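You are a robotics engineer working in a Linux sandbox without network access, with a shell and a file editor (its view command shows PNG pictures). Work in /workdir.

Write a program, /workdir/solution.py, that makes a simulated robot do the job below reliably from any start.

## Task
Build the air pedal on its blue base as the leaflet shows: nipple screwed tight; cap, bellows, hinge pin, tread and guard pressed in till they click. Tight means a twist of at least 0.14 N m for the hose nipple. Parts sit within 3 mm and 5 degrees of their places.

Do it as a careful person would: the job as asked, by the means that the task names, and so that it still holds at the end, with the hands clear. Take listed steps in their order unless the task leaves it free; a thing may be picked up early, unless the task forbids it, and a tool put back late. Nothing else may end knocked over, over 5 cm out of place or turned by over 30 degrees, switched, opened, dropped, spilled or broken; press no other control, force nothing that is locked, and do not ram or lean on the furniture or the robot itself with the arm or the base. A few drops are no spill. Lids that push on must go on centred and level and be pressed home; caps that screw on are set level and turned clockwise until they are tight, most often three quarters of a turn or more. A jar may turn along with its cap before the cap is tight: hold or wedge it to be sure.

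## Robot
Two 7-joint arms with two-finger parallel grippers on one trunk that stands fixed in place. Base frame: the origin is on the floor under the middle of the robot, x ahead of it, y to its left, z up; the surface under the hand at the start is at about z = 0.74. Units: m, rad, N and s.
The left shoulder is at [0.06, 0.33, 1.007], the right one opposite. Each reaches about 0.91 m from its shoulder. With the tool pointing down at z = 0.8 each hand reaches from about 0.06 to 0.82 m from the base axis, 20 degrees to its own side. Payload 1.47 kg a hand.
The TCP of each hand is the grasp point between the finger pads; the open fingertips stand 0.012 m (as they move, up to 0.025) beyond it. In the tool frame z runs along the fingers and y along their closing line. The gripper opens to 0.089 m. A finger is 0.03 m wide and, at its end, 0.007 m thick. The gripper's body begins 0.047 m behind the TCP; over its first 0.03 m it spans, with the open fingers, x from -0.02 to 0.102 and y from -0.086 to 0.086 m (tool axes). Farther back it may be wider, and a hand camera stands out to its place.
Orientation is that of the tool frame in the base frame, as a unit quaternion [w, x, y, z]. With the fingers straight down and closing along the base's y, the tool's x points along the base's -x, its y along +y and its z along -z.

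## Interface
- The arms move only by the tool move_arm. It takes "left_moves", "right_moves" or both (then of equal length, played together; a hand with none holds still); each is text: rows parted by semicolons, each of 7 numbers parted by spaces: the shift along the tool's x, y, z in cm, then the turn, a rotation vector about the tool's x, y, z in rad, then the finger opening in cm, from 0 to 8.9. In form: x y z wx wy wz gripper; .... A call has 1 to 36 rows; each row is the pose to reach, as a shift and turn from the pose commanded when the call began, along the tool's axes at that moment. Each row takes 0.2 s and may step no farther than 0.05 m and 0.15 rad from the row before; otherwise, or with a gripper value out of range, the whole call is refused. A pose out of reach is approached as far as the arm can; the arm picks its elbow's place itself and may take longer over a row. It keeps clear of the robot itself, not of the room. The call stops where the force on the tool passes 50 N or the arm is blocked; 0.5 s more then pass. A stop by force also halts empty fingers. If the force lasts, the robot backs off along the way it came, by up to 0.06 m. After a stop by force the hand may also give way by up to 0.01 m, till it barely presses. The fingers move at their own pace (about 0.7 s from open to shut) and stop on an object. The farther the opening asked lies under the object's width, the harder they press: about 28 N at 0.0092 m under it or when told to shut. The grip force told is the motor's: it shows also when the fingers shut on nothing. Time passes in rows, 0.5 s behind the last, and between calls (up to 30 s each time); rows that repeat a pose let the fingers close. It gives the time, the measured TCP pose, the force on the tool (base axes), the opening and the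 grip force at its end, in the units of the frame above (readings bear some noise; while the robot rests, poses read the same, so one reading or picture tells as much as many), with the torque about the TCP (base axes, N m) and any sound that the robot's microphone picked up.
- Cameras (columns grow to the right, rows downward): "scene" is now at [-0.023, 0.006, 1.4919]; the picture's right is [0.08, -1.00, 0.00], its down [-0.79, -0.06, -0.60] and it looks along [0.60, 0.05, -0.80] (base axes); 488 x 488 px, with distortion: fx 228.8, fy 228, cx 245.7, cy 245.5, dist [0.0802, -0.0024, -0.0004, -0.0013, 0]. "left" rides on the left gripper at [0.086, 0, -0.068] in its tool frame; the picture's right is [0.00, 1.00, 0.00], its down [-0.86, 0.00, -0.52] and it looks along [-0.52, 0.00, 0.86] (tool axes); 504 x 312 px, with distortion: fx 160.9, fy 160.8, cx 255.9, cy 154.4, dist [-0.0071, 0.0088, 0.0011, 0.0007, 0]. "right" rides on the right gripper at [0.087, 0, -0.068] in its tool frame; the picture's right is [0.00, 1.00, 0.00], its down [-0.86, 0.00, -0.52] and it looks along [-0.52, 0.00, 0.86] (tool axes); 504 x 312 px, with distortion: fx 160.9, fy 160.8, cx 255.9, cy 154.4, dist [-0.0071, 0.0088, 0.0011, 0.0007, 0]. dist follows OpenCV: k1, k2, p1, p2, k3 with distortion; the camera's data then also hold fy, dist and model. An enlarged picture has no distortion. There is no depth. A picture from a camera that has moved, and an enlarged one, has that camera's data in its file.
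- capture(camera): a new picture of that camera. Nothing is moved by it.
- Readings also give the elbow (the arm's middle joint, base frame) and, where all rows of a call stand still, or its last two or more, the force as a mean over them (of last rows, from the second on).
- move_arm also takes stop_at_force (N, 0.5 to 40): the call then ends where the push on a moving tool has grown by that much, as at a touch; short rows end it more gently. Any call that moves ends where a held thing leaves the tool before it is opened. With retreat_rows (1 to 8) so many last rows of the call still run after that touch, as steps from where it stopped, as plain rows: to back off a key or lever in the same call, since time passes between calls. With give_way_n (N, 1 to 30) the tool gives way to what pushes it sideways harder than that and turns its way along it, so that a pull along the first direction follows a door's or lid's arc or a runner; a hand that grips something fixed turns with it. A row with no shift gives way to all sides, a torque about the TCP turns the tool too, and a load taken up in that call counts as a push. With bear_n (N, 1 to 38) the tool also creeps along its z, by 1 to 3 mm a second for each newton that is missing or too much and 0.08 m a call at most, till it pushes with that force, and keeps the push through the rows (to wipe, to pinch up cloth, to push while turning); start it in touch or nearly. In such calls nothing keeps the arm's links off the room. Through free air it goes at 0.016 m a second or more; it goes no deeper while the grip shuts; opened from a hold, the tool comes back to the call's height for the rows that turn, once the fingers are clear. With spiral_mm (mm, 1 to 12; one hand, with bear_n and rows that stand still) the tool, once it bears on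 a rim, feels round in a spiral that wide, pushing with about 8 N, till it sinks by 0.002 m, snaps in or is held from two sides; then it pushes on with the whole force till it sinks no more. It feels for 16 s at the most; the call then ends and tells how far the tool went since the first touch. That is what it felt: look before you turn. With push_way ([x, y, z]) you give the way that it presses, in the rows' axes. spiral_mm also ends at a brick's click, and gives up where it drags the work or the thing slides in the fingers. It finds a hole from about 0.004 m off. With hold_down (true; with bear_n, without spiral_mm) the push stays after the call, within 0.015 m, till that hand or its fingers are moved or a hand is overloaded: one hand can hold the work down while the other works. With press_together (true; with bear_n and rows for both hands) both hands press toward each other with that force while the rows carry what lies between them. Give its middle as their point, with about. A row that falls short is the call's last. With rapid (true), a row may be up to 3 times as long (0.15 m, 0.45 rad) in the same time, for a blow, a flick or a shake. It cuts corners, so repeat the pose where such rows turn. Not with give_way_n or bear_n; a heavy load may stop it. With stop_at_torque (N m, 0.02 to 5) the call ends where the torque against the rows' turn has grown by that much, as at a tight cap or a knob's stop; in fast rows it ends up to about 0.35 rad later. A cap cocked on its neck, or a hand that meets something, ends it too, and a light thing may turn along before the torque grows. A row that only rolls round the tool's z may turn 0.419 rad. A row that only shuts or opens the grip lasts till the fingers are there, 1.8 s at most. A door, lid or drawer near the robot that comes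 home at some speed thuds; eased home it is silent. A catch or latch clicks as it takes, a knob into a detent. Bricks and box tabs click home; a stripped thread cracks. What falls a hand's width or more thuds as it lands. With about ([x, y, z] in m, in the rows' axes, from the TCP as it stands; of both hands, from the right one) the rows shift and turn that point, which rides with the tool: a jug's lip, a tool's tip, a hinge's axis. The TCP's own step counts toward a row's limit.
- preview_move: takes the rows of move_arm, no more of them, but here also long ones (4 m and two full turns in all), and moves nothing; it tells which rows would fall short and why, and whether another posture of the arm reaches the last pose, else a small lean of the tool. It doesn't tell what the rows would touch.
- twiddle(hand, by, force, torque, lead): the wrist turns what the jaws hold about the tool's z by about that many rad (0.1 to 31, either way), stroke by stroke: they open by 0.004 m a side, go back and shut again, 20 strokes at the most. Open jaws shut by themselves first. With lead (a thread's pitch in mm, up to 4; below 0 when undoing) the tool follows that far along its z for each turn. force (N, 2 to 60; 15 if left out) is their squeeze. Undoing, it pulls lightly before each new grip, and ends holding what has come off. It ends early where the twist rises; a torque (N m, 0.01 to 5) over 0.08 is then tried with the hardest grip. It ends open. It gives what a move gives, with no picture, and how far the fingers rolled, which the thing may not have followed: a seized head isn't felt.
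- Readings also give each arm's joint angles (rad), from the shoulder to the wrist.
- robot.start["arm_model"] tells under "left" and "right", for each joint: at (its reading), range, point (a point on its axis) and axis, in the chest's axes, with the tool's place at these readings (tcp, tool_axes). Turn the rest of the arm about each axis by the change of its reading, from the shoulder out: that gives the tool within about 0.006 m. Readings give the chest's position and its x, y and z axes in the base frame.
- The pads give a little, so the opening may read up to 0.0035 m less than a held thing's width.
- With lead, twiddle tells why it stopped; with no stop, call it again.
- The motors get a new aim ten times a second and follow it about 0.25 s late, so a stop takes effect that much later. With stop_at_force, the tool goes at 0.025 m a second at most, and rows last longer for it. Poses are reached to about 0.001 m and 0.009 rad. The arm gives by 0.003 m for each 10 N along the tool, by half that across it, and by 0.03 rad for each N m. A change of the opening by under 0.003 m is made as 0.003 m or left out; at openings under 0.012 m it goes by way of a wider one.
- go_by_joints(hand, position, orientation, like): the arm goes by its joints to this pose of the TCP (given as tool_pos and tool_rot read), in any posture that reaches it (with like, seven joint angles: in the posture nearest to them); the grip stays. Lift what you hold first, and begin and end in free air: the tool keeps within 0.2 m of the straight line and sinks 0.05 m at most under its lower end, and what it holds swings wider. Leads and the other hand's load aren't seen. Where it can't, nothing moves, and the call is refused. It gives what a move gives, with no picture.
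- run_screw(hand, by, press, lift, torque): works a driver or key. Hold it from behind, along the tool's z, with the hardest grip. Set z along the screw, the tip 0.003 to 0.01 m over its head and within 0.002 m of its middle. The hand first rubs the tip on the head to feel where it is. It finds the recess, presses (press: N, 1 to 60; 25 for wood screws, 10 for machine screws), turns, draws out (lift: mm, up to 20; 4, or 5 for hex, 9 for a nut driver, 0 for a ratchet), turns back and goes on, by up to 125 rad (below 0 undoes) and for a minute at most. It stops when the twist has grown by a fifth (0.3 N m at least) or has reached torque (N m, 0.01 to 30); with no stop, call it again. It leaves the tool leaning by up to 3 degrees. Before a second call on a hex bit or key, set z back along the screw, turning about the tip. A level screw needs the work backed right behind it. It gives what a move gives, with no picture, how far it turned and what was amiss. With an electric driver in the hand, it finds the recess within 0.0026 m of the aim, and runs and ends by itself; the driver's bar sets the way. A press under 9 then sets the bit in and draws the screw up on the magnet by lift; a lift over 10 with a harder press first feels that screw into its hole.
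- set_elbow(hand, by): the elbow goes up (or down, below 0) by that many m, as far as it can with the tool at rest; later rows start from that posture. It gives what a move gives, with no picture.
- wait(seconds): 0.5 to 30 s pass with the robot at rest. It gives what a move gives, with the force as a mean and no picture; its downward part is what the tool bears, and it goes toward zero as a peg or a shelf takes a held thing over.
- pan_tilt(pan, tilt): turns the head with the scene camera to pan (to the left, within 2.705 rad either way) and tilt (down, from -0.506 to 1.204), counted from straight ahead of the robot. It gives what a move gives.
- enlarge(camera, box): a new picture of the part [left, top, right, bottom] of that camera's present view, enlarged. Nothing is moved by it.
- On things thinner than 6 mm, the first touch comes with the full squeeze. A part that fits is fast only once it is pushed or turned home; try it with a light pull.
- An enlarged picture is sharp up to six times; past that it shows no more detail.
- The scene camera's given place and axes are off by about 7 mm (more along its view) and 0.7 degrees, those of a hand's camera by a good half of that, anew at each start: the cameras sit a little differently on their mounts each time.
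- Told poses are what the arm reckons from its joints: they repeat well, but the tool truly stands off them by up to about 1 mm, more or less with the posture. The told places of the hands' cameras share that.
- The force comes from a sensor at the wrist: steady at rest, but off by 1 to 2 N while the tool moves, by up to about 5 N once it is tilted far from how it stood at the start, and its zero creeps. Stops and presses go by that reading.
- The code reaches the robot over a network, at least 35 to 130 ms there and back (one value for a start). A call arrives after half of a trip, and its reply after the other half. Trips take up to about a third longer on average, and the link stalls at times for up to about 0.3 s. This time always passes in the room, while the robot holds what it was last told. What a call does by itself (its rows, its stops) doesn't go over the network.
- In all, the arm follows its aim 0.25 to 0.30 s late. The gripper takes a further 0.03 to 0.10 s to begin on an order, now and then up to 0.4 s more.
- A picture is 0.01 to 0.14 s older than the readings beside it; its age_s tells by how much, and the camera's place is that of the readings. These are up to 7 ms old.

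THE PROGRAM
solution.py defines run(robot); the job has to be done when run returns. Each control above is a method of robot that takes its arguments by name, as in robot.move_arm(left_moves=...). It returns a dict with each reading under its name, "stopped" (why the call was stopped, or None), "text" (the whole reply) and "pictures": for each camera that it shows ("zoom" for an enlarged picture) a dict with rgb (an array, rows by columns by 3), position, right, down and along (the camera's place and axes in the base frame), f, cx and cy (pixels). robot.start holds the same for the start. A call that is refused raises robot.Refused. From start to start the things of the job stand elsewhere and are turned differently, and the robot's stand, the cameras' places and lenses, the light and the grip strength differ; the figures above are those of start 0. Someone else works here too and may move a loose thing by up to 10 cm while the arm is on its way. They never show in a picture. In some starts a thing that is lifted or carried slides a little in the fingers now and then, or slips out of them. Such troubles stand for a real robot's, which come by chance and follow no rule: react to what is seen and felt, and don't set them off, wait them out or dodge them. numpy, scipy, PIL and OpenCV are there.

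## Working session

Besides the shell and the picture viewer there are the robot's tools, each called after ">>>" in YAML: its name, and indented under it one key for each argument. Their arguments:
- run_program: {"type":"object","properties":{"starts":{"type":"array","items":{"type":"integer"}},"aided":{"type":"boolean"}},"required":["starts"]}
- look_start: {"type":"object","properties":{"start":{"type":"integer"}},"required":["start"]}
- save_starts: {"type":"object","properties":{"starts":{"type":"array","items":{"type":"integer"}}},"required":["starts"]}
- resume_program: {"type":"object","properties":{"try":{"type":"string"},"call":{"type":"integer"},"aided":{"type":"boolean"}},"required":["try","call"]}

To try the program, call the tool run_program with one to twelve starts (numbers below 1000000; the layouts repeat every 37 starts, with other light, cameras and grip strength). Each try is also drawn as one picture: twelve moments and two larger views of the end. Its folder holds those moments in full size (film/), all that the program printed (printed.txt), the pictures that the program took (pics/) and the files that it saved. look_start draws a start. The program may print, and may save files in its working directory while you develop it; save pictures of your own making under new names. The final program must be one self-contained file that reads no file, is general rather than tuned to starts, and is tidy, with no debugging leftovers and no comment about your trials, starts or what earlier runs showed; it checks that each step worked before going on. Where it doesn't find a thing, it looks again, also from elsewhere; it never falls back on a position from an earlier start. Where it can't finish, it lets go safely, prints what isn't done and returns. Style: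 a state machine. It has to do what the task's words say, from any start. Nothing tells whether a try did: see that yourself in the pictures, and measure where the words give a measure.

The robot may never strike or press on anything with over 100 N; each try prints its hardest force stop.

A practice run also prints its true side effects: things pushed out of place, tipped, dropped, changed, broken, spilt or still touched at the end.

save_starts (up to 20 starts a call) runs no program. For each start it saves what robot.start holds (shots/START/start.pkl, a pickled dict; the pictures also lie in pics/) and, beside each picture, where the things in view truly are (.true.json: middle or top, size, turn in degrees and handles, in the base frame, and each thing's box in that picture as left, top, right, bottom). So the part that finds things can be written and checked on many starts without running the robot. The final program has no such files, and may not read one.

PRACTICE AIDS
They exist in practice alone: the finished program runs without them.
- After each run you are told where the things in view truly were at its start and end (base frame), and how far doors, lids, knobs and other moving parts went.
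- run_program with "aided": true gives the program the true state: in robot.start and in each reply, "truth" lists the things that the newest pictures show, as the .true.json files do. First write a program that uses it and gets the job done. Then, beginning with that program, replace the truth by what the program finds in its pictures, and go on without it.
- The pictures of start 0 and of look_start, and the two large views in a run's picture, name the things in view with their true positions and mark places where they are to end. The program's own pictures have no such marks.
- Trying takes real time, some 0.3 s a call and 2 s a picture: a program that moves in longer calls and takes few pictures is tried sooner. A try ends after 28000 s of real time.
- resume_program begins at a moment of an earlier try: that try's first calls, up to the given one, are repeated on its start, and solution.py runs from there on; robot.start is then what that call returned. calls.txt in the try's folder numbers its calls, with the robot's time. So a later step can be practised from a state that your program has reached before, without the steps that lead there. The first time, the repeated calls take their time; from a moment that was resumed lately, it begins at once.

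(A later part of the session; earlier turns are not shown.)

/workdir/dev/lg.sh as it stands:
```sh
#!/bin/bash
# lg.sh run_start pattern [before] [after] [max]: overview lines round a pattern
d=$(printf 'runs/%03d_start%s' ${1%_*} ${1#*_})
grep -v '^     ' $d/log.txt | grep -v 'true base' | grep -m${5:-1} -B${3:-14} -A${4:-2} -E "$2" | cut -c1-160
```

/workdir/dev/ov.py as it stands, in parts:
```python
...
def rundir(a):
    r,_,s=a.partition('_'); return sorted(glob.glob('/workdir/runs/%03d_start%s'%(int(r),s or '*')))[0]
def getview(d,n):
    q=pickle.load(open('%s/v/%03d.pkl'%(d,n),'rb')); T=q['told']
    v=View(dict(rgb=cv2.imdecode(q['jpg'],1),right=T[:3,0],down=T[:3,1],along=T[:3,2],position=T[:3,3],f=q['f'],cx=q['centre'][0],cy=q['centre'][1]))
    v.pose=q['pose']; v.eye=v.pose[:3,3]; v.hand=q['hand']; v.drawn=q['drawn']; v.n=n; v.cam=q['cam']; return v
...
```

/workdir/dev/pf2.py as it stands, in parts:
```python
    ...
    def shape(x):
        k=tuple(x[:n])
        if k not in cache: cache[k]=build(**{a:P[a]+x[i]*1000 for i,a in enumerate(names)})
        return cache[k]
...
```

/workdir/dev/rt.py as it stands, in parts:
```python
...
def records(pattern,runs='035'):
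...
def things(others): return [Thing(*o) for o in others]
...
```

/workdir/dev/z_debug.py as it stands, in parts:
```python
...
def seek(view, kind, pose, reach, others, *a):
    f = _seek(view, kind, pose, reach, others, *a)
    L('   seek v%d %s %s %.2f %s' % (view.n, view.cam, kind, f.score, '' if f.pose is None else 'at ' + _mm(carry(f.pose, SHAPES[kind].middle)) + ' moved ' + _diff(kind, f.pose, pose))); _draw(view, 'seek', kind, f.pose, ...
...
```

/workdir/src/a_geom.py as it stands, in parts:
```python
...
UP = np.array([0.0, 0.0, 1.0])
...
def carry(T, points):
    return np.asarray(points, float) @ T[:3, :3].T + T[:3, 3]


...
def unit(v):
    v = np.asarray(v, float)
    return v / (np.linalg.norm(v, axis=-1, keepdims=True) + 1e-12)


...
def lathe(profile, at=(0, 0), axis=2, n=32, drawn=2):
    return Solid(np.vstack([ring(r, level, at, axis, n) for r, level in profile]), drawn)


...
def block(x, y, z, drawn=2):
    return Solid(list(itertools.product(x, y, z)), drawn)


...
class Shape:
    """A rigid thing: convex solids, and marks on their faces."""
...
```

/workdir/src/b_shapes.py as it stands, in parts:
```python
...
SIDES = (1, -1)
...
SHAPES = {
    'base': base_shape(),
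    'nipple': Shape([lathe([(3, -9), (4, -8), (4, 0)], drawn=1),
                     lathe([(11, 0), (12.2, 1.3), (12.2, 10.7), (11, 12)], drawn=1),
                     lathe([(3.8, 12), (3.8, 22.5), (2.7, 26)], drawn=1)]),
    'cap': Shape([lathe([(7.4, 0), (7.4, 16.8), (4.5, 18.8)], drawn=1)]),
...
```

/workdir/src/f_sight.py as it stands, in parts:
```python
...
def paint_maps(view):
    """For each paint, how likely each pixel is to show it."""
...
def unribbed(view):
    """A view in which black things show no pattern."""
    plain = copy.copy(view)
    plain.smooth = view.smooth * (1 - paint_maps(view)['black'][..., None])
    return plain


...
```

```bash
cd /workdir && dev/lg.sh 38_35 'tread does not sit' 42 34
```

```text
   seek v79 scene board 0.84 at [740.5 -175.9 750.4] moved [6.4 3.0 -0.1][-0.1 0.0 -6.6]
TAKE step 7 tread  [calls 350 views 80 real 1066s] l tilt 0 yaw 90 camv
   plan tread left cost 0.87 w 48 tilt 13 yaw -157 camv 
    ~ true tread [453.0 197.0 759.0] yaw -68.0 tilt 0 mine [458.8 199.5 745.0]
   seek v80 left tread 1.11 at [449.9 195.8 757.3] moved [-8.9 -3.7 12.3][1.0 -1.9 -0.2]
    ~ true tread [453.0 197.0 759.0] yaw -68.0 tilt 0 mine [449.9 195.8 757.3]
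   refine v81 take_state tread 0.93 [0.5 0.4 0.2][-0.6 0.7 0.1]
   refine v81 take_state tread 0.81 [-0.4 -0.0 -0.2][-0.4 0.1 0.2]
SEAT step 7 tread  [calls 358 views 82 real 1092s] l tilt 11 yaw -157 camv
    ~ true tread [631.0 53.0 827.0] yaw -91.0 tilt 2 mine [626.8 53.2 824.9]
   load v82 tread 0.80/0.80 in tool [0.3 -0.0 0.0][0.0 -0.6 0.0]
   base v82 left [0.82] at [643.8 53.0 740.2] -1.0 moved [0.2 0.1 0.1][0.1 -0.1 -0.2]
   refine v82 align treadle 0.83 [0.6 0.3 -0.0][-0.0 -0.4 -0.0]
    ~ true tread [631.0 53.0 796.0] yaw -91.0 tilt 0 mine [626.9 53.9 793.6]
   load v83 tread 0.75/0.75 in tool [-0.9 -0.2 0.3][-0.0 0.2 -0.1]
   base v83 left [0.82] at [643.8 53.0 740.0] -1.0 moved [-0.0 -0.0 -0.2][-0.0 -0.0 -0.0]
   refine v83 align treadle 0.80 [0.4 1.0 -0.2][-0.0 -0.5 -0.2]
   push depth 16.0 limit 4 -> went 6.1 side [0.9 -0.5 0.0] force 6.3 clicks 3
   short 2.3 off [1.4 -0.9 -0.0][-0.1 -0.3 0.1]
CONFIRM step 7 tread  [calls 372 views 84 real 1122s] l tilt 12 yaw 178 camv
    ~ true tread [633.0 53.0 790.0] yaw -91.0 tilt 0 mine [628.7 53.7 788.1]
   base v84 left [0.84] at [643.9 53.0 740.0] -1.0 moved [0.2 0.0 -0.0][0.0 0.0 -0.0]
   refine v84 sits tread 0.82 [2.8 -0.8 1.7][0.0 -1.3 0.1]
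    ~ true tread [633.0 53.0 790.0] yaw -91.0 tilt 0 mine [627.5 54.3 786.7]
   base v85 left [0.81] at [644.6 52.7 740.2] -1.0 moved [0.6 -0.4 0.3][0.0 0.0 0.0]
   refine v85 sits tread 0.78 [2.3 -0.9 1.3][0.6 0.7 0.3]
FASTEN step 7 tread  [calls 374 views 86 real 1130s] l tilt 0 yaw 20 camv
    ~ true tread [633.0 53.0 790.0] yaw -91.0 tilt 0 mine [628.1 53.9 786.9]
   base v86 left [0.80] at [644.3 52.5 739.8] -1.0 moved [-0.3 -0.2 -0.4][0.0 0.0 -0.0]
   push depth 30.0 limit 36 -> went 0.3 side [0.6 -0.6 0.0] force 37.4 clicks 3
CONFIRM step 7 tread  [calls 392 views 87 real 1169s] l tilt 0 yaw 20 camv
    ~ true tread [634.0 52.0 790.0] yaw -91.0 tilt 0 mine [627.8 53.7 786.5]
   base v87 left [0.79] at [644.4 52.8 739.8] -1.1 moved [0.2 0.4 -0.0][0.0 -0.0 -0.0]
   refine v87 sits tread 0.79 [2.1 -1.7 1.3][1.2 2.7 0.4]
FASTEN step 7 tread  [calls 392 views 88 real 1171s] l tilt 0 yaw 20 camv
    ~ true tread [634.0 52.0 790.0] yaw -91.0 tilt 0 mine [628.0 54.1 786.5]
   base v88 left [0.81] at [644.5 52.8 739.8] -1.1 moved [0.1 0.0 0.1][-0.0 0.0 -0.0]
   push depth 30.0 limit 36 -> went 0.3 side [0.7 -0.4 0.0] force 37.6 clicks 3
CONFIRM step 7 tread  [calls 410 views 89 real 1213s] l tilt 0 yaw 20 camv
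    ~ true tread [635.0 52.0 790.0] yaw -91.0 tilt 0 mine [628.1 54.1 786.5]
   base v89 left [0.81] at [644.5 52.8 739.8] -1.0 moved [-0.0 -0.0 0.0][0.0 0.0 0.1]
   refine v89 sits tread 0.65 [-1.6 -2.1 1.3][1.5 0.4 0.2]
!! SETBACK the tread does not sit in its place
RECOVER step 7 tread  [calls 410 views 90 real 1214s] l tilt 0 yaw 20 camv
SURVEY step 7 tread  [calls 412 views 90 real 1216s] l tilt 0 yaw 20 camv
   base v90 scene [0.79] at [643.7 52.9 740.0] -0.9 moved [-0.8 0.1 0.2][-0.1 0.0 0.1]
   seek v92 scene board 0.84 at [740.5 -176.0 750.4] moved [6.4 3.3 -0.1][-0.1 0.0 -6.6]
   seek v93 scene tread 0.89 at [630.2 51.1 798.0] moved [-43.6 -5.2 53.1][1.4 14.7 0.5]
TAKE step 7 tread  [calls 413 views 94 real 1230s] l tilt 0 yaw 90 camv
   plan tread left cost 0.57 w 48 tilt 1 yaw -179 camv 
    ~ true tread [635.0 52.0 790.0] yaw -91.0 tilt 0 mine [630.2 51.1 798.0]
   seek v94 left tread 0.95 at [635.9 50.2 798.5] moved [5.7 -0.9 0.5][-3.3 -7.3 0.1]
    ~ true tread [635.0 52.0 790.0] yaw -91.0 tilt 0 mine [635.9 50.2 798.5]
   refine v95 take_state tread 0.71 [-0.8 0.4 -1.8][0.2 -0.7 -0.2]
   refine v95 take_state tread 0.65 [-0.5 0.3 -1.2][-3.6 -0.6 0.4]
!! SETBACK the fingers have missed the tread
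RECOVER step 7 tread  [calls 422 views 96 real 1252s] l tilt 9 yaw -178 cam^
SURVEY step 7 tread  [calls 424 views 96 real 1254s] l tilt 9 yaw -178 cam^
   base v96 scene [0.81] at [643.6 52.8 740.1] -0.9 moved [-0.1 -0.0 0.1][-0.0 0.0 0.0]
   seek v98 scene tread 0.75 at [631.4 43.8 797.5] moved [-42.4 -3.7 52.6][0.2 14.6 1.7]
TAKE step 7 tread  [calls 425 views 99 real 1274s] l tilt 0 yaw 89 camv
   plan tread left cost inf w 48 tilt 14 yaw 1 cam^ 
SHOVE step 7 tread  [calls 425 views 99 real 1275s] l tilt 0 yaw 89 camv
    ~ true tread [635.0 45.0 790.0] yaw -90.0 tilt 0 mine [631.4 43.8 797.5]
   seek v99 left tread 1.02 at [635.2 44.1 790.1] moved [3.8 0.3 -7.4][0.0 -13.4 -1.0]
   plan tread left cost inf w 48 tilt 1 yaw 0 cam^ 
   shove right tilt 15 yaw -119 cam^ [-21.7 12.5 0.0]
SURVEY step 7 tread  [calls 435 views 100 real 1348s] r tilt 14 yaw -119 cam^
   base v100 scene [0.81] at [643.5 52.9 740.1] -0.8 moved [-0.0 -0.0 0.0][0.1 -0.0 0.1]
   seek v102 scene board 0.84 at [740.5 -175.9 750.4] moved [6.4 3.0 -0.1][-0.1 0.0 -6.6]
   seek v103 scene tread 0.92 at [622.6 53.6 789.5] moved [-42.2 -4.4 44.6][-1.8 -2.9 -1.4]
TAKE step 7 tread  [calls 436 views 104 real 1360s] r tilt 0 yaw -90 camv
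   plan tread left cost 0.63 w 48 tilt 3 yaw 178 cam^ 
    ~ true tread [628.0 54.0 788.0] yaw -91.0 tilt 0 mine [622.6 53.6 789.5]
   seek v104 left tread 1.11 at [627.5 53.9 787.1] moved [4.9 0.2 -2.4][1.7 2.8 0.2]
    ~ true tread [628.0 54.0 788.0] yaw -91.0 tilt 0 mine [627.5 53.9 787.1]
   refine v105 take_state tread 0.97 [-0.6 0.1 0.2][0.1 0.2 0.0]
```

```bash
cd /workdir && python3 dev/ov.py 38_35 3 0.95 80 81 82 83 84 85
```

```text
(no output)
```

View /tmp/m.png

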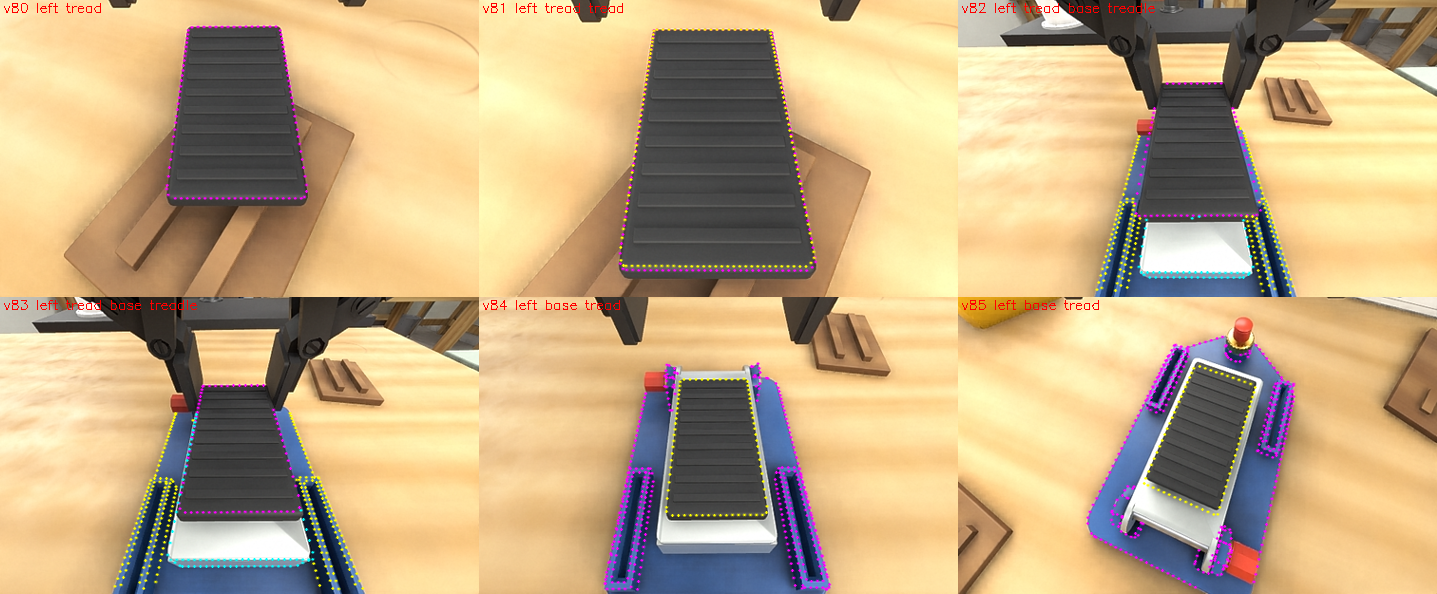

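```bash
cd /workdir && sed -n '/^class View/,/^def derivative/p' src/a_geom.py; cat > /tmp/t.py <<'E'
import sys; sys.argv=sys.argv[:1]
exec(open('/workdir/dev/rt.py').read())
d=rundir('38_35')
out=[]
for n in (80,83,85):
    v=getview(d,n); u=unribbed(v); out.append(np.clip(np.sqrt(u.smooth/255)*255,0,255).astype(np.uint8))
cv2.imwrite('/tmp/m.png',np.hstack([cv2.resize(o,(504,312)) for o in out])[...,::-1])
v=getview(d,80); print(v.smooth.shape); c=v.smooth.shape[1]//2
print(np.c_[v.smooth[:,c],unribbed(v).smooth[:,c]][200:222].round())
E
python3 /tmp/t.py
```

```text
class View:
    """A picture with its camera. mount: the camera's error in its own axes (shift, turn)."""

    def __init__(self, data, mount=None):
        self.rgb = np.asarray(data['rgb'])
        self.height, self.width = self.rgb.shape[:2]
        axes = np.array([data['right'], data['down'], data['along']], float).T
        u, _, vt = np.linalg.svd(axes)
        self.told = frame(data['position'], u @ vt)
        self.f = float(data['f'])
        self.centre = np.array([data['cx'], data['cy']], float)
        self.hand = None
        self.remount(np.zeros(6) if mount is None else mount)
        self.smooth = cv2.GaussianBlur(self.rgb.astype(np.float32), (0, 0), 0.8)

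    def remount(self, mount):
        self.pose = self.told @ frame(mount[:3], rot(mount[3:6]))
        self.eye = self.pose[:3, 3]

    def depth(self, points):
        return (np.asarray(points) - self.eye) @ self.pose[:3, 2]

    def project(self, points):
        q = (np.asarray(points) - self.eye) @ self.pose[:3, :3]
        return q[..., :2] / np.maximum(q[..., 2:], 1e-3) * self.f + self.centre - 0.5

    def rays(self, pixels):
        xy = (np.asarray(pixels, float) + 0.5 - self.centre) / self.f
        return np.concatenate([xy, np.ones_like(xy[..., :1])], -1) @ self.pose[:3, :3].T

    def on_level(self, pixels, z):
        d = self.rays(pixels)
        return self.eye + d * ((z - self.eye[2]) / np.minimum(d[..., 2:], -1e-3))

    def inside(self, pixels, margin=0):
        size = np.array([self.width, self.height])
        return ((pixels >= margin) & (pixels <= size - 1 - margin)).all(-1)

    def sample(self, image, pixels):
        p = np.asarray(pixels, np.float32)
        flat = p.reshape(len(p), -1, 2)
        out = cv2.remap(image, flat[..., 0], flat[..., 1], cv2.INTER_LINEAR, borderMode=cv2.BORDER_REPLICATE)
        return out.reshape(p.shape[:-1] + image.shape[2:])


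class Outline:
    """Points along the edges of a shape that a view should show."""

    def __init__(self, view, shape, pose, covers=(), spacing=5.0):
        eye = carry(inv(pose), view.eye)
        pairs, outward = shape.seen_edges(eye)
        ends = view.project(carry(pose, shape.corners))[pairs]
        length = np.minimum(np.linalg.norm(ends[:, 1] - ends[:, 0], axis=1), 2000)
        total = np.cumsum(length)
        marks = np.arange(spacing / 2, total[-1], spacing)
        k = np.searchsorted(total, marks)
        self.pairs, self.share = pairs[k], (1 - (total[k] - marks) / length[k])[:, None]
        self.outward = outward[k]
        along = unit(ends[k, 1] - ends[k, 0])
        self.normals = along[:, ::-1] * [1, -1]
        self.points = self.on(shape.corners)
        world = carry(pose, self.points)
        self.pixels = view.project(world)
        self.keep(view.inside(self.pixels, 4) & (view.depth(world) > 0.02))
        self.keep(~shape.hides(self.points, eye))
        for other, T in covers:
            back = inv(T)
            self.keep(~other.hides(carry(back @ pose, self.points), carry(back, view.eye)))
        beyond = view.project(carry(pose, self.points + 0.0002 * self.outward)) - self.pixels
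        self.normals[np.sum(beyond * self.normals, 1) < 0] *= -1

    def on(self, corners):
        return corners[self.pairs[:, 0]] * (1 - self.share) + corners[self.pairs[:, 1]] * self.share

    def keep(self, which):
        for name in ('pairs', 'share', 'outward', 'normals', 'points', 'pixels'):
            setattr(self, name, getattr(self, name)[which])

    def slopes(self, view, reach):
        """The steps in colour along each point's normal, out to reach (pixels) and one more, and where they peak."""
        steps = np.arange(-reach - 2, reach + 3)
        along = self.normals[:, ::-1] * [1, -1]
        grid = (self.pixels[:, None, None] + steps[None, :, None, None] * self.normals[:, None, None]
                + np.array([-1.5, 0, 1.5])[None, None, :, None] * along[:, None, None])
        colour = view.sample(view.smooth, grid).mean(2) if len(grid) else np.zeros((0, len(steps), 3))
        slope = np.linalg.norm(colour[:, 2:] - colour[:, :-2], axis=2) / 2
        mid = slope[:, 1:-1]
        return slope, (mid >= slope[:, :-2]) & (mid >= slope[:, 2:])

    def search(self, view, reach):
        """Finds the nearest strong colour step across each point: sets found (pixels) and weight."""
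        whole = int(np.ceil(reach))
        slope, peak = self.slopes(view, whole)
        steps = np.arange(-whole, whole + 1)
        score = peak * np.sqrt(np.minimum(slope[:, 1:-1], 25)) * np.exp(-0.5 * (steps / (0.7 * reach)) ** 2)
        k, rows = score.argmax(1), np.arange(len(score))
        a, b, c = slope[rows, k], slope[rows, k + 1], slope[rows, k + 2]
        offset = steps[k] + np.clip(0.5 * (a - c) / np.minimum(a - 2 * b + c, -1e-6), -0.5, 0.5)
        self.found = self.pixels + offset[:, None] * self.normals
        self.weight = strength(b) * peak[rows, k]


def strength(slope):
    return np.clip((slope - 2.5) / 8, 0, 1)


def derivative(function, x):
(313, 504, 3)
[[67. 67. 68.  7.  7.  7.]
 [64. 64. 64.  5.  5.  5.]
 [63. 63. 63.  5.  5.  5.]
 [64. 64. 65.  5.  5.  5.]
 [65. 65. 66.  6.  6.  6.]
 [65. 64. 65.  5.  5.  5.]
 [64. 64. 65.  5.  5.  5.]
 [64. 64. 64.  5.  5.  5.]
 [64. 64. 64.  5.  5.  5.]
 [64. 64. 63.  5.  5.  5.]
 [61. 61. 60.  4.  4.  4.]
 [61. 61. 60.  4.  4.  4.]
 [72. 71. 71.  9.  9.  9.]
 [75. 75. 74. 11. 11. 11.]
 [71. 71. 71.  9.  9.  9.]
 [70. 70. 70.  8.  8.  8.]
 [70. 70. 70.  8.  8.  8.]
 [70. 71. 70.  8.  9.  9.]
 [70. 70. 70.  8.  8.  8.]
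 [68. 67. 68.  7.  7.  7.]
 [65. 65. 65.  6.  6.  6.]
 [65. 65. 65.  6.  6.  6.]]
```

View /tmp/m.png

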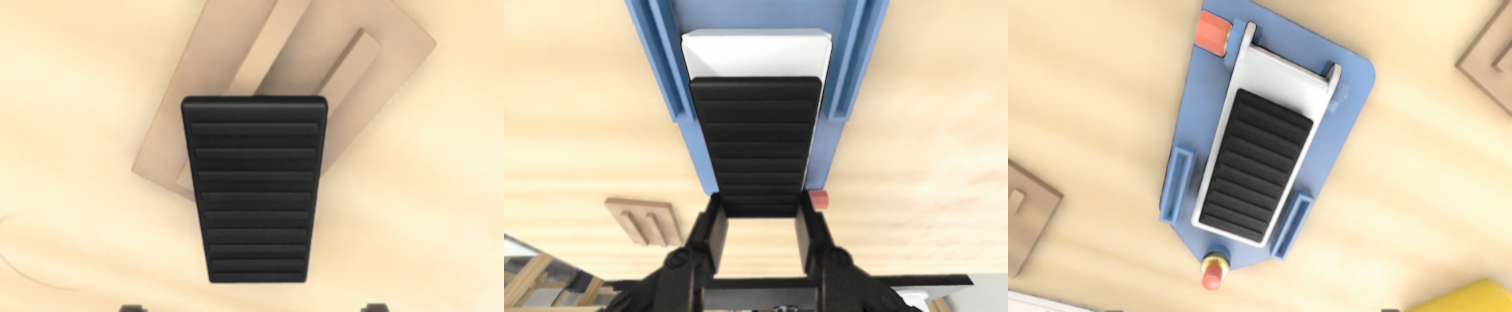

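```bash
cd /workdir && cat > /tmp/t.py <<'E'
import sys; AA=sys.argv[1:]; sys.argv=sys.argv[:1]
exec(open('/workdir/dev/rt.py').read())
K=float(AA[0])
@functools.lru_cache(4)
def unribbed(view):
    plain = copy.copy(view)
    plain.smooth = view.smooth * np.clip(1 - K*paint_maps(view)['black'][..., None],0,1)
    return plain
if len(AA)>1:
    L,W=float(AA[1]),float(AA[2])
    SHAPES['tread']=Shape([block((-L, L), (-W, W), (2.8, 9.8), drawn=1)]+ [lathe([(3, 0), (4, 2.8)], (s * 28, 0), n=8, drawn=0) for s in SIDES])
E=[]
for run in ('035','037','038'):
  seen=collections.Counter()
  for s,v,m,tr in records(r'\s+seek v(\d+) (left|right) tread ([\d.]+)',run):
    seen[s]+=1
    if seen[s]>2: continue
    _,kind,pose,others=[x for x in v.drawn if x[0]=='seek'][0]
    f=seek(v,kind,pose,0.02,things(others),True)
    t=[t for t in tr if t[0]=='tread'][0]; e=carry(f.pose,(0,0,0.0065))*1000-t[1]; sight=unit(f.pose[:3,3]-v.eye); flat=unit(sight*[1,1,0])
    E.append((e@flat,e@np.cross(UP,flat),e[2],np.degrees(np.arccos(f.pose[2,2]))-t[3],f.score))
    if np.linalg.norm(e)>2.2: print(run,s,v.n,np.array(E[-1]),t[3])
E=np.array(E); np.set_printoptions(precision=2); print(K,len(E),'median',np.median(E,0),'rms',np.sqrt((E**2).mean(0)))
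E
(python3 /tmp/t.py 1 > /tmp/o1; python3 /tmp/t.py 2.2 > /tmp/o3) & python3 /tmp/t.py 1.5 > /tmp/o2; wait; cat /tmp/o1 /tmp/o2 /tmp/o3
```

```text
038 35 80 [ 3.3 -0.  -0.1  2.2  1.2] 0.0
038 35 94 [-1.4  1.8 10.6  7.2  0.9] 0.0
1.0 32 median [0.34 0.34 0.54 0.18 1.21] rms [1.   0.7  1.97 1.38 1.2 ]
038 35 94 [-1.4  1.7 10.5  7.2  0.9] 0.0
1.5 32 median [0.24 0.35 0.79 0.18 1.21] rms [0.78 0.7  2.04 1.35 1.19]
035 10 82 [-0.7  0.8  3.  -0.4  1.2] 15.0
038 35 94 [-2.   2.  12.2  5.4  0.9] 0.0
2.2 32 median [0.19 0.34 1.09 0.18 1.19] rms [0.8  0.72 2.45 1.09 1.18]
```

```bash
cd /workdir && sed -n '/TAKE step 8/,$p' runs/038_start26/log.txt | grep -v 'true base' | cut -c1-175 | awk 'NR<=62'; echo ======; sed -n '/TAKE step 8/,$p' runs/038_start15/log.txt | grep -v 'true base' | cut -c1-175 | awk 'NR<=34'
```

```text
TAKE step 8 guard  [calls 403 views 99 real 1201s] l tilt 0 yaw 89 camv
   plan guard left cost 1.27 w 3 tilt 0 yaw 97 camv stopover [546.2 281.1 765.0]
      t: 682.6 l r1 p[329.7 469.8 980.5] F[1.4 0.3 0.2] M[-0.07 0.20 -0.02] o20.9/0  
      t: 685.1 l J p[603.5 357.1 973.0] F[1.3 0.4 0.1] M[-0.07 0.18 -0.02] o20.9/0  
      t: 686.5 l J p[716.8 262.7 856.2] F[1.2 0.0 0.3] M[-0.02 0.16 -0.02] o20.9/0  
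      t: 687.6 l r2 p[716.7 263.2 856.0] F[1.2 0.4 0.1] M[-0.07 0.17 -0.02] o20.9/0  
    ~ true guard [765.0 261.0 765.0] yaw -173.0 tilt 90 mine [765.8 261.4 764.9]
   seek v99 left guard 0.98 at [765.1 261.4 764.7] moved [-0.7 0.0 -0.3][-0.1 -0.0 -0.4]
      t: 691.6 l r6 p[716.5 262.9 821.3] F[1.2 0.4 0.1] M[-0.07 0.17 -0.02] o20.9/0  
    ~ true guard [765.0 261.0 765.0] yaw -173.0 tilt 90 mine [765.1 261.4 764.7]
   refine v100 take_state guard 0.72 [-0.0 -0.1 -0.1][-0.2 0.0 -0.0]
   refine v100 take_state guard 0.75 [-0.0 -0.0 -0.1][-0.1 -0.0 -0.0]
      t: 692.8 l r1 p[716.3 263.6 817.0] F[1.3 0.8 0.5] M[-0.11 0.18 -0.02] o20.9/0  
      t: 695.5 l r10 p[716.3 263.9 790.5] F[1.2 0.2 0.2] M[-0.05 0.18 -0.02] o20.9/0  
      t: 696.7 l r1 p[716.3 263.8 790.5] F[1.3 0.2 0.2] M[-0.05 0.24 -0.01] o2.9/25  
      t: 698.3 l r5 p[716.0 263.1 840.3] F[1.1 0.3 -1.0] M[-0.08 0.21 -0.02] o2.9/25  
PUT_DOWN step 8 guard  [calls 412 views 101 real 1229s] l tilt 0 yaw 96 camv
      t: 700.5 l J p[686.7 261.0 885.2] F[1.3 0.5 -1.2] M[-0.13 0.19 -0.02] o2.9/26  
      t: 701.8 l J p[676.2 260.0 873.2] F[0.9 0.5 -1.2] M[-0.13 0.13 -0.02] o2.9/25  
      t: 704.3 l J p[633.8 257.5 862.0] F[1.1 0.4 -1.0] M[-0.06 0.10 -0.01] o2.9/25  
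      t: 705.8 l J p[615.6 257.6 841.4] F[1.1 0.2 -1.0] M[-0.01 0.12 -0.01] o2.9/25  
      t: 706.9 l r2 p[615.8 257.3 840.8] F[1.2 0.4 -1.2] M[-0.05 0.14 -0.01] o2.9/26  
      t: 709.7 l r11 p[615.9 257.2 796.3] F[1.4 0.6 -0.4] M[-0.10 0.15 0.00] o2.9/26  
      t: 710.5 l r1 p[616.2 257.3 795.8] F[0.2 0.9 2.8] M[-0.18 0.17 -0.06] o2.9/25  
   push depth 20.0 limit 2 -> went 0.5 side [0.3 0.1 0.0] force 3.2 clicks 2
      t: 711.3 l r1 p[616.2 257.2 795.9] F[1.2 0.5 0.7] M[-0.12 0.17 -0.01] o2.9/25  
      t: 712.3 l r1 p[616.1 257.2 795.9] F[1.3 0.4 0.3] M[-0.07 0.20 -0.01] o20.9/0  
      t: 714.4 l r7 p[616.5 256.9 861.0] F[1.3 0.3 0.0] M[-0.05 0.19 -0.02] o20.9/0  
TAKE step 8 guard  [calls 422 views 101 real 1249s] l tilt 0 yaw -59 camv
   plan guard left cost 0.68 w 3 tilt 46 yaw 120 camv 
      t: 715.8 l r1 p[616.5 256.9 860.9] F[1.3 0.2 -0.1] M[-0.05 0.18 -0.02] o20.9/0  
      t: 718.7 l J p[582.9 193.5 867.7] F[1.1 0.2 0.1] M[-0.05 0.14 0.05] o20.9/0  
      t: 720.6 l J p[559.0 162.2 839.5] F[1.3 0.2 0.1] M[-0.04 0.12 0.12] o20.9/0  
      t: 721.6 l r2 p[559.1 162.3 839.4] F[1.4 0.2 0.2] M[-0.05 0.13 0.13] o20.9/0  
    ~ true guard [570.0 241.0 765.0] yaw 30.0 tilt 90 mine [570.0 240.0 765.0]
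   seek v101 left guard 0.99 at [570.6 241.4 764.8] moved [0.6 1.4 -0.2][-0.1 0.3 -0.3]
      t: 726.0 l r6 p[547.0 185.1 815.5] F[1.2 0.2 0.3] M[-0.06 0.10 0.09] o20.9/0  
    ~ true guard [570.0 241.0 765.0] yaw 30.0 tilt 90 mine [570.6 241.4 764.8]
   refine v102 take_state guard 0.67 [0.1 -0.1 0.3][-0.1 -0.0 0.1]
   refine v102 take_state guard 0.62 [0.1 -0.1 0.2][0.1 0.0 0.0]
      t: 727.3 l r1 p[546.2 188.5 812.4] F[1.1 0.2 0.2] M[-0.06 0.09 0.10] o20.9/0  
      t: 729.9 l r10 p[536.8 204.4 794.7] F[1.2 0.2 -0.1] M[-0.03 0.13 0.10] o20.9/0  
      t: 731.1 l r1 p[536.7 204.4 794.6] F[0.9 0.4 0.0] M[0.02 0.11 0.15] o3.3/25  
      t: 732.8 l r5 p[536.6 205.2 844.8] F[1.1 0.1 -1.1] M[-0.05 0.15 0.09] o2.9/25  
SEAT step 8 guard  [calls 431 views 103 real 1273s] l tilt 45 yaw 119 camv
      t: 735.4 l J p[622.6 12.4 872.1] F[0.2 -2.2 -0.6] M[0.21 0.03 0.14] o0.0/23 STOP stopped (left hand): the held thing left the tool; the commanded pose is now the measure
!! SETBACK the left arm was stopped: stopped (left hand): the held thing left the tool; the commanded pose is now the measured one
RECOVER step 8 guard  [calls 432 views 103 real 1277s] l tilt 30 yaw 166 cam^
      t: 736.2 l r1 p[622.5 13.1 871.6] F[1.1 0.3 0.1] M[-0.05 0.14 -0.01] o0.0/22  
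      t: 737.1 r r1 p[330.0 -470.4 980.3] F[0.0 0.2 0.0] M[-0.05 0.01 0.02] o33.7/0  
SURVEY step 8 guard  [calls 434 views 103 real 1278s] l tilt 30 yaw 165 cam^
      t: 739.5 l J p[510.6 297.4 983.8] F[1.0 0.4 0.1] M[-0.06 0.15 0.03] o0.0/23  
      t: 742.1 l J p[329.5 470.2 979.7] F[1.1 0.3 -0.1] M[-0.05 0.15 -0.01] o0.0/23  
   base v103 scene [0.77] at [594.6 -49.3 740.0] -1.5 moved [0.1 0.0 0.0][-0.0 -0.0 -0.0]
   seek v105 scene guard 0.94 at [680.8 126.9 765.2] moved [0.6 0.6 0.2][0.1 -0.1 -1.4]
TAKE step 8 guard  [calls 436 views 106 real 1290s] l tilt 0 yaw 90 camv
   plan guard left cost 1.26 w 3 tilt 0 yaw 178 camv stopover [546.2 281.1 765.0]
      t: 750.9 l r1 p[329.9 470.1 979.9] F[1.1 0.3 0.2] M[-0.06 0.15 -0.01] o20.9/0  
      t: 754.4 l J p[687.5 78.1 856.3] F[1.5 0.2 0.2] M[-0.06 0.20 -0.01] o20.9/0  
      t: 755.4 l r2 p[687.0 78.6 856.6] F[1.1 0.5 -0.1] M[-0.09 0.15 0.00] o20.9/0  
    ~ true guard [680.0 127.0 765.0] yaw 88.0 tilt 90 mine [680.8 126.9 765.2]
   seek v106 left guard 1.03 at [680.9 127.7 764.8] moved [0.1 0.8 -0.4][-0.1 0.2 -0.5]
======
TAKE step 8 guard  [calls 413 views 88 real 1190s] l tilt 0 yaw 90 camv
   plan guard left cost 1.23 w 3 tilt 0 yaw -90 camv stopover [402.5 300.0 765.0]
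      t: 690.9 l r1 p[329.9 470.0 980.4] F[0.1 -0.3 -0.1] M[0.06 0.01 0.00] o21.1/0  
      t: 696.1 l J p[646.9 370.0 1013.7] F[0.2 -0.3 -0.3] M[0.04 0.01 -0.01] o21.1/0  
      t: 697.2 l J p[671.9 355.4 1006.1] F[0.1 -0.5 0.0] M[0.06 0.01 0.00] o21.1/0  
      t: 698.2 l J p[683.0 349.1 1009.6] F[-0.1 -0.5 -0.1] M[0.07 -0.03 0.00] o21.1/0  
      t: 700.0 l J p[751.5 295.8 856.4] F[0.1 -0.3 -0.1] M[0.05 0.01 -0.01] o21.1/0  
      t: 701.0 l r2 p[751.2 295.9 856.6] F[0.1 -0.3 -0.2] M[0.05 0.01 -0.01] o21.1/0  
    ~ true guard [706.0 288.0 765.0] yaw 179.0 tilt 90 mine [703.4 288.8 764.9]
   seek v88 left guard 1.06 at [706.0 287.6 765.0] moved [2.6 -1.2 0.2][-0.0 0.2 0.0]
      t: 704.6 l r6 p[753.7 294.9 821.6] F[0.2 -0.5 -0.2] M[0.08 0.02 0.00] o21.1/0  
    ~ true guard [706.0 288.0 765.0] yaw 179.0 tilt 90 mine [706.0 287.6 765.0]
   refine v89 take_state guard 0.82 [0.1 0.0 -0.3][0.0 0.2 -0.0]
   refine v89 take_state guard 0.81 [0.1 -0.0 -0.2][-0.0 0.2 -0.0]
      t: 705.8 l r1 p[755.9 293.8 817.8] F[0.1 -0.2 -0.1] M[0.03 -0.01 0.00] o21.1/0  
      t: 708.5 l r10 p[753.1 295.1 790.2] F[0.1 -0.4 -0.2] M[0.07 0.01 0.00] o21.1/0  
      t: 709.5 l r1 p[753.2 295.1 790.2] F[0.0 -0.2 -0.2] M[0.06 -0.05 0.00] o2.9/25  
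      t: 711.2 l r5 p[753.8 294.5 840.1] F[0.1 -0.4 -1.3] M[0.05 -0.04 -0.01] o2.9/25  
PUT_DOWN step 8 guard  [calls 424 views 90 real 1222s] l tilt 0 yaw -90 camv
      t: 713.5 l J p[717.3 285.7 955.8] F[0.2 -0.5 -1.0] M[0.06 -0.01 0.00] o2.9/26  
      t: 714.6 l J p[697.0 281.6 919.6] F[0.2 -0.4 -1.6] M[0.04 -0.03 0.00] o2.9/25  
      t: 715.7 l J p[670.3 276.7 919.4] F[0.0 -0.3 -1.4] M[0.02 -0.03 0.00] o2.9/25  
      t: 717.8 l J p[465.9 253.6 843.5] F[-0.1 -0.7 0.0] M[0.12 -0.01 -0.01] o0.0/20 STOP stopped (left hand): the held thing left the tool; the commanded pose is now the meas
!! SETBACK the left arm was stopped: stopped (left hand): the held thing left the tool; the commanded pose is now the measured one
RECOVER step 8 guard  [calls 428 views 90 real 1231s] l tilt 0 yaw -177 camv
      t: 718.6 l r1 p[465.9 253.5 843.7] F[0.1 -0.5 -0.3] M[0.07 0.01 -0.01] o0.0/21  
      t: 719.5 r r1 p[329.8 -470.1 980.0] F[-0.5 0.3 0.2] M[-0.04 -0.07 -0.01] o33.9/0  
SURVEY step 8 guard  [calls 430 views 90 real 1233s] l tilt 0 yaw -177 camv
      t: 722.9 l J p[329.2 470.3 979.8] F[0.2 -0.3 -0.4] M[0.05 0.01 -0.01] o0.0/20  
   base v90 scene [0.76] at [594.5 -48.2 740.1] -1.0 moved [-0.1 -0.0 -0.0][-0.0 -0.0 -0.0]
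   seek v92 scene guard 0.83 at [580.8 297.9 787.5] moved [-28.2 -10.5 22.5][14.9 -88.8 -8.5]
TAKE step 8 guard  [calls 431 views 93 real 1249s] l tilt 0 yaw 90 camv
   plan guard left cost 1.60 w 3 tilt 44 yaw -175 cam^ stopover [408.9 -263.8 765.0]
      t: 736.6 l r1 p[329.5 470.1 979.8] F[0.1 -0.4 -0.3] M[0.07 0.00 -0.01] o20.8/0  
```

```bash
cd /workdir && grep -B9 -m2 'SETBACK' runs/038_start26/log.txt | tail -1; grep -B7 'PUT_DOWN: \|SETBACK the left arm was stopped' runs/038_start26/log.txt | tail -8 | cut -c1-140; echo ==17; grep -B16 -A22 'SETBACK the fingers met' runs/038_start17/log.txt | grep -v 'true base' | cut -c1-140; echo ==6;  grep -B12 'SETBACK the nipple has sl' runs/038_start6/log.txt | grep -v 'true base' | cut -c1-140
```

```text
!! SETBACK the left arm was stopped: stopped (left hand): the held thing left the tool; the commanded pose is now the measured one
   refine v107 take_state guard 0.80 [-0.1 -0.0 -0.1][0.0 -0.0 0.0]
      t: 761.3 l r1 p[686.8 79.6 817.3] F[1.4 0.4 0.3] M[-0.07 0.20 -0.01] o20.9/0  
      t: 763.9 l r10 p[686.7 79.1 790.7] F[1.4 0.2 0.2] M[-0.04 0.21 0.00] o20.9/0  
      t: 764.9 l r1 p[686.6 79.1 790.6] F[0.9 0.2 0.2] M[-0.07 0.17 0.01] o2.9/25  
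      t: 766.5 l r5 p[686.9 79.2 840.9] F[1.2 0.3 -1.0] M[-0.11 0.18 -0.01] o2.9/25  
PUT_DOWN step 8 guard  [calls 444 views 108 real 1316s] l tilt 0 yaw 178 camv
      t: 768.6 l J p[583.5 177.9 847.1] F[-1.0 1.9 -0.1] M[-0.25 -0.05 -0.01] o0.0/22 STOP stopped (left hand): the held thing left the tool
!! SETBACK the left arm was stopped: stopped (left hand): the held thing left the tool; the commanded pose is now the measured one
==17
TAKE step 1 cap  [calls 84 views 36 real 412s] l tilt 0 yaw 90 camv
   plan cap left cost 1.04 w 15 tilt 52 yaw 91 cam^ 
      t: 213.1 l r1 p[330.0 470.4 979.9] F[-0.3 -0.1 0.4] M[0.02 -0.03 0.00] o32.4/0  
      t: 215.6 l J p[683.6 -0.8 808.2] F[2.8 -0.5 -0.2] M[0.03 0.26 -0.34] o32.4/0  
      t: 216.6 l r2 p[684.1 -0.4 808.7] F[3.4 -0.3 0.1] M[0.05 0.33 -0.40] o32.4/0  
    ~ true cap [686.0 -65.0 747.0] yaw -85.0 tilt 90 mine [686.4 -66.9 747.3]
   seek v36 left cap 1.34 at [686.3 -66.1 747.6] moved [-0.1 0.8 0.3][0.0 0.0 3.2]
      t: 220.2 l r6 p[682.6 -27.5 787.5] F[3.5 -0.1 -0.1] M[0.00 0.33 -0.41] o32.4/0  
    ~ true cap [686.0 -65.0 747.0] yaw -85.0 tilt 90 mine [686.3 -66.1 747.6]
   refine v37 take_state cap 0.88 [0.0 -0.1 -0.2][0.1 0.0 0.3]
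   refine v37 take_state cap 0.90 [0.0 0.0 0.0][0.1 0.0 0.3]
      t: 221.2 l r1 p[683.2 -30.5 784.7] F[3.4 -0.1 -0.2] M[0.00 0.31 -0.39] o32.4/0  
      t: 223.1 l r10 p[684.2 -40.2 777.2] F[3.1 0.7 0.3] M[0.01 0.33 -0.37] o32.4/0 STOP stopped in row 7 (left hand): the force on the tool
      t: 224.3 l r3 p[680.6 -8.9 801.2] F[3.4 -0.3 -0.4] M[-0.02 0.31 -0.40] o32.4/0  
!! SETBACK the fingers met something short of the cap
RECOVER step 1 cap  [calls 91 views 38 real 436s] l tilt 51 yaw 95 cam^
      t: 225.1 l r1 p[681.0 -8.8 801.2] F[3.6 -0.1 -0.3] M[-0.03 0.33 -0.42] o32.4/0  
      t: 226.0 r r1 p[329.9 -469.8 979.7] F[0.5 0.0 0.1] M[0.00 0.07 -0.01] o41.8/0  
SURVEY step 1 cap  [calls 93 views 38 real 437s] l tilt 51 yaw 95 cam^
      t: 228.4 l J p[329.6 470.1 980.3] F[-0.5 -0.3 0.1] M[0.05 -0.07 0.00] o32.4/0  
   base v38 scene [0.78] at [594.6 50.0 740.0] 0.2 moved [-0.0 -0.0 0.0][0.0 -0.0 0.0]
   seek v40 scene cap 1.14 at [686.3 -66.9 747.3] moved [1.0 -0.3 -0.0][-0.0 -0.0 1.6]
TAKE step 1 cap  [calls 94 views 41 real 449s] l tilt 0 yaw 89 camv
   plan cap right cost 1.73 w 15 tilt 0 yaw -88 camv stopover [514.7 -218.1 747.4]
      t: 233.7 r r1 p[329.9 -469.9 979.6] F[0.8 -0.3 0.5] M[0.06 0.13 -0.01] o32.4/0  
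      t: 237.1 r J p[686.8 -66.1 832.0] F[0.6 -0.2 0.4] M[0.02 0.08 0.00] o32.4/0  
      t: 238.9 r r2 p[685.6 -65.1 831.8] F[0.5 0.2 0.3] M[-0.03 0.07 -0.01] o32.4/0  
    ~ true cap [686.0 -65.0 747.0] yaw -85.0 tilt 90 mine [686.3 -66.9 747.3]
   seek v41 right cap 1.29 at [686.6 -66.0 747.6] moved [0.3 0.9 0.2][0.0 0.0 3.5]
      t: 242.6 r r6 p[686.4 -64.2 796.7] F[0.3 -0.1 0.3] M[0.01 0.05 0.00] o32.4/0  
    ~ true cap [686.0 -65.0 747.0] yaw -85.0 tilt 90 mine [686.6 -66.0 747.6]
   refine v42 take_state cap 0.91 [0.1 -0.1 0.1][-0.0 -0.0 -0.2]
   refine v42 take_state cap 0.90 [0.1 0.2 0.4][-0.0 -0.0 -0.2]
      t: 243.6 r r1 p[686.3 -64.2 794.4] F[0.4 0.1 0.7] M[-0.01 0.07 -0.01] o32.4/0  
      t: 246.2 r r10 p[687.4 -64.2 767.1] F[0.7 -0.4 0.5] M[0.05 0.11 -0.01] o32.4/0  
==6
    ~ true nipple [759.0 -183.0 752.0] yaw 133.0 tilt 90 mine [758.0 -184.2 752.1]
   seek v24 right nipple 0.97 at [757.8 -184.0 752.2] moved [-0.2 0.2 0.1][-0.0 0.0 -0.7]
      t: 81.9 r r6 p[749.9 -190.9 798.6] F[0.7 -0.5 -0.9] M[0.09 0.04 0.03] o42.2/0  
    ~ true nipple [759.0 -183.0 752.0] yaw 133.0 tilt 90 mine [757.8 -184.0 752.2]
   refine v25 take_state nipple 0.76 [-0.3 -0.1 -0.0][0.0 -0.0 -0.1]
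   refine v25 take_state nipple 0.78 [0.0 0.1 -0.2][-0.0 0.0 0.5]
      t: 83.1 r r1 p[751.6 -190.0 794.7] F[0.6 -0.6 -1.1] M[0.13 0.03 0.04] o42.2/0  
      t: 85.8 r r10 p[759.0 -183.2 770.3] F[0.7 -0.6 -0.9] M[0.11 0.03 0.03] o42.2/0  
      t: 87.0 r r1 p[758.9 -183.2 770.2] F[0.6 -0.7 -0.9] M[0.12 0.03 0.03] o23.7/28  
      t: 88.6 r r5 p[759.0 -183.2 820.4] F[0.8 -0.5 -1.0] M[0.10 0.05 0.04] o12.5/0 STOP stopped in row 5 (right hand): the held thing left 
!! SETBACK the nipple has slipped out
```

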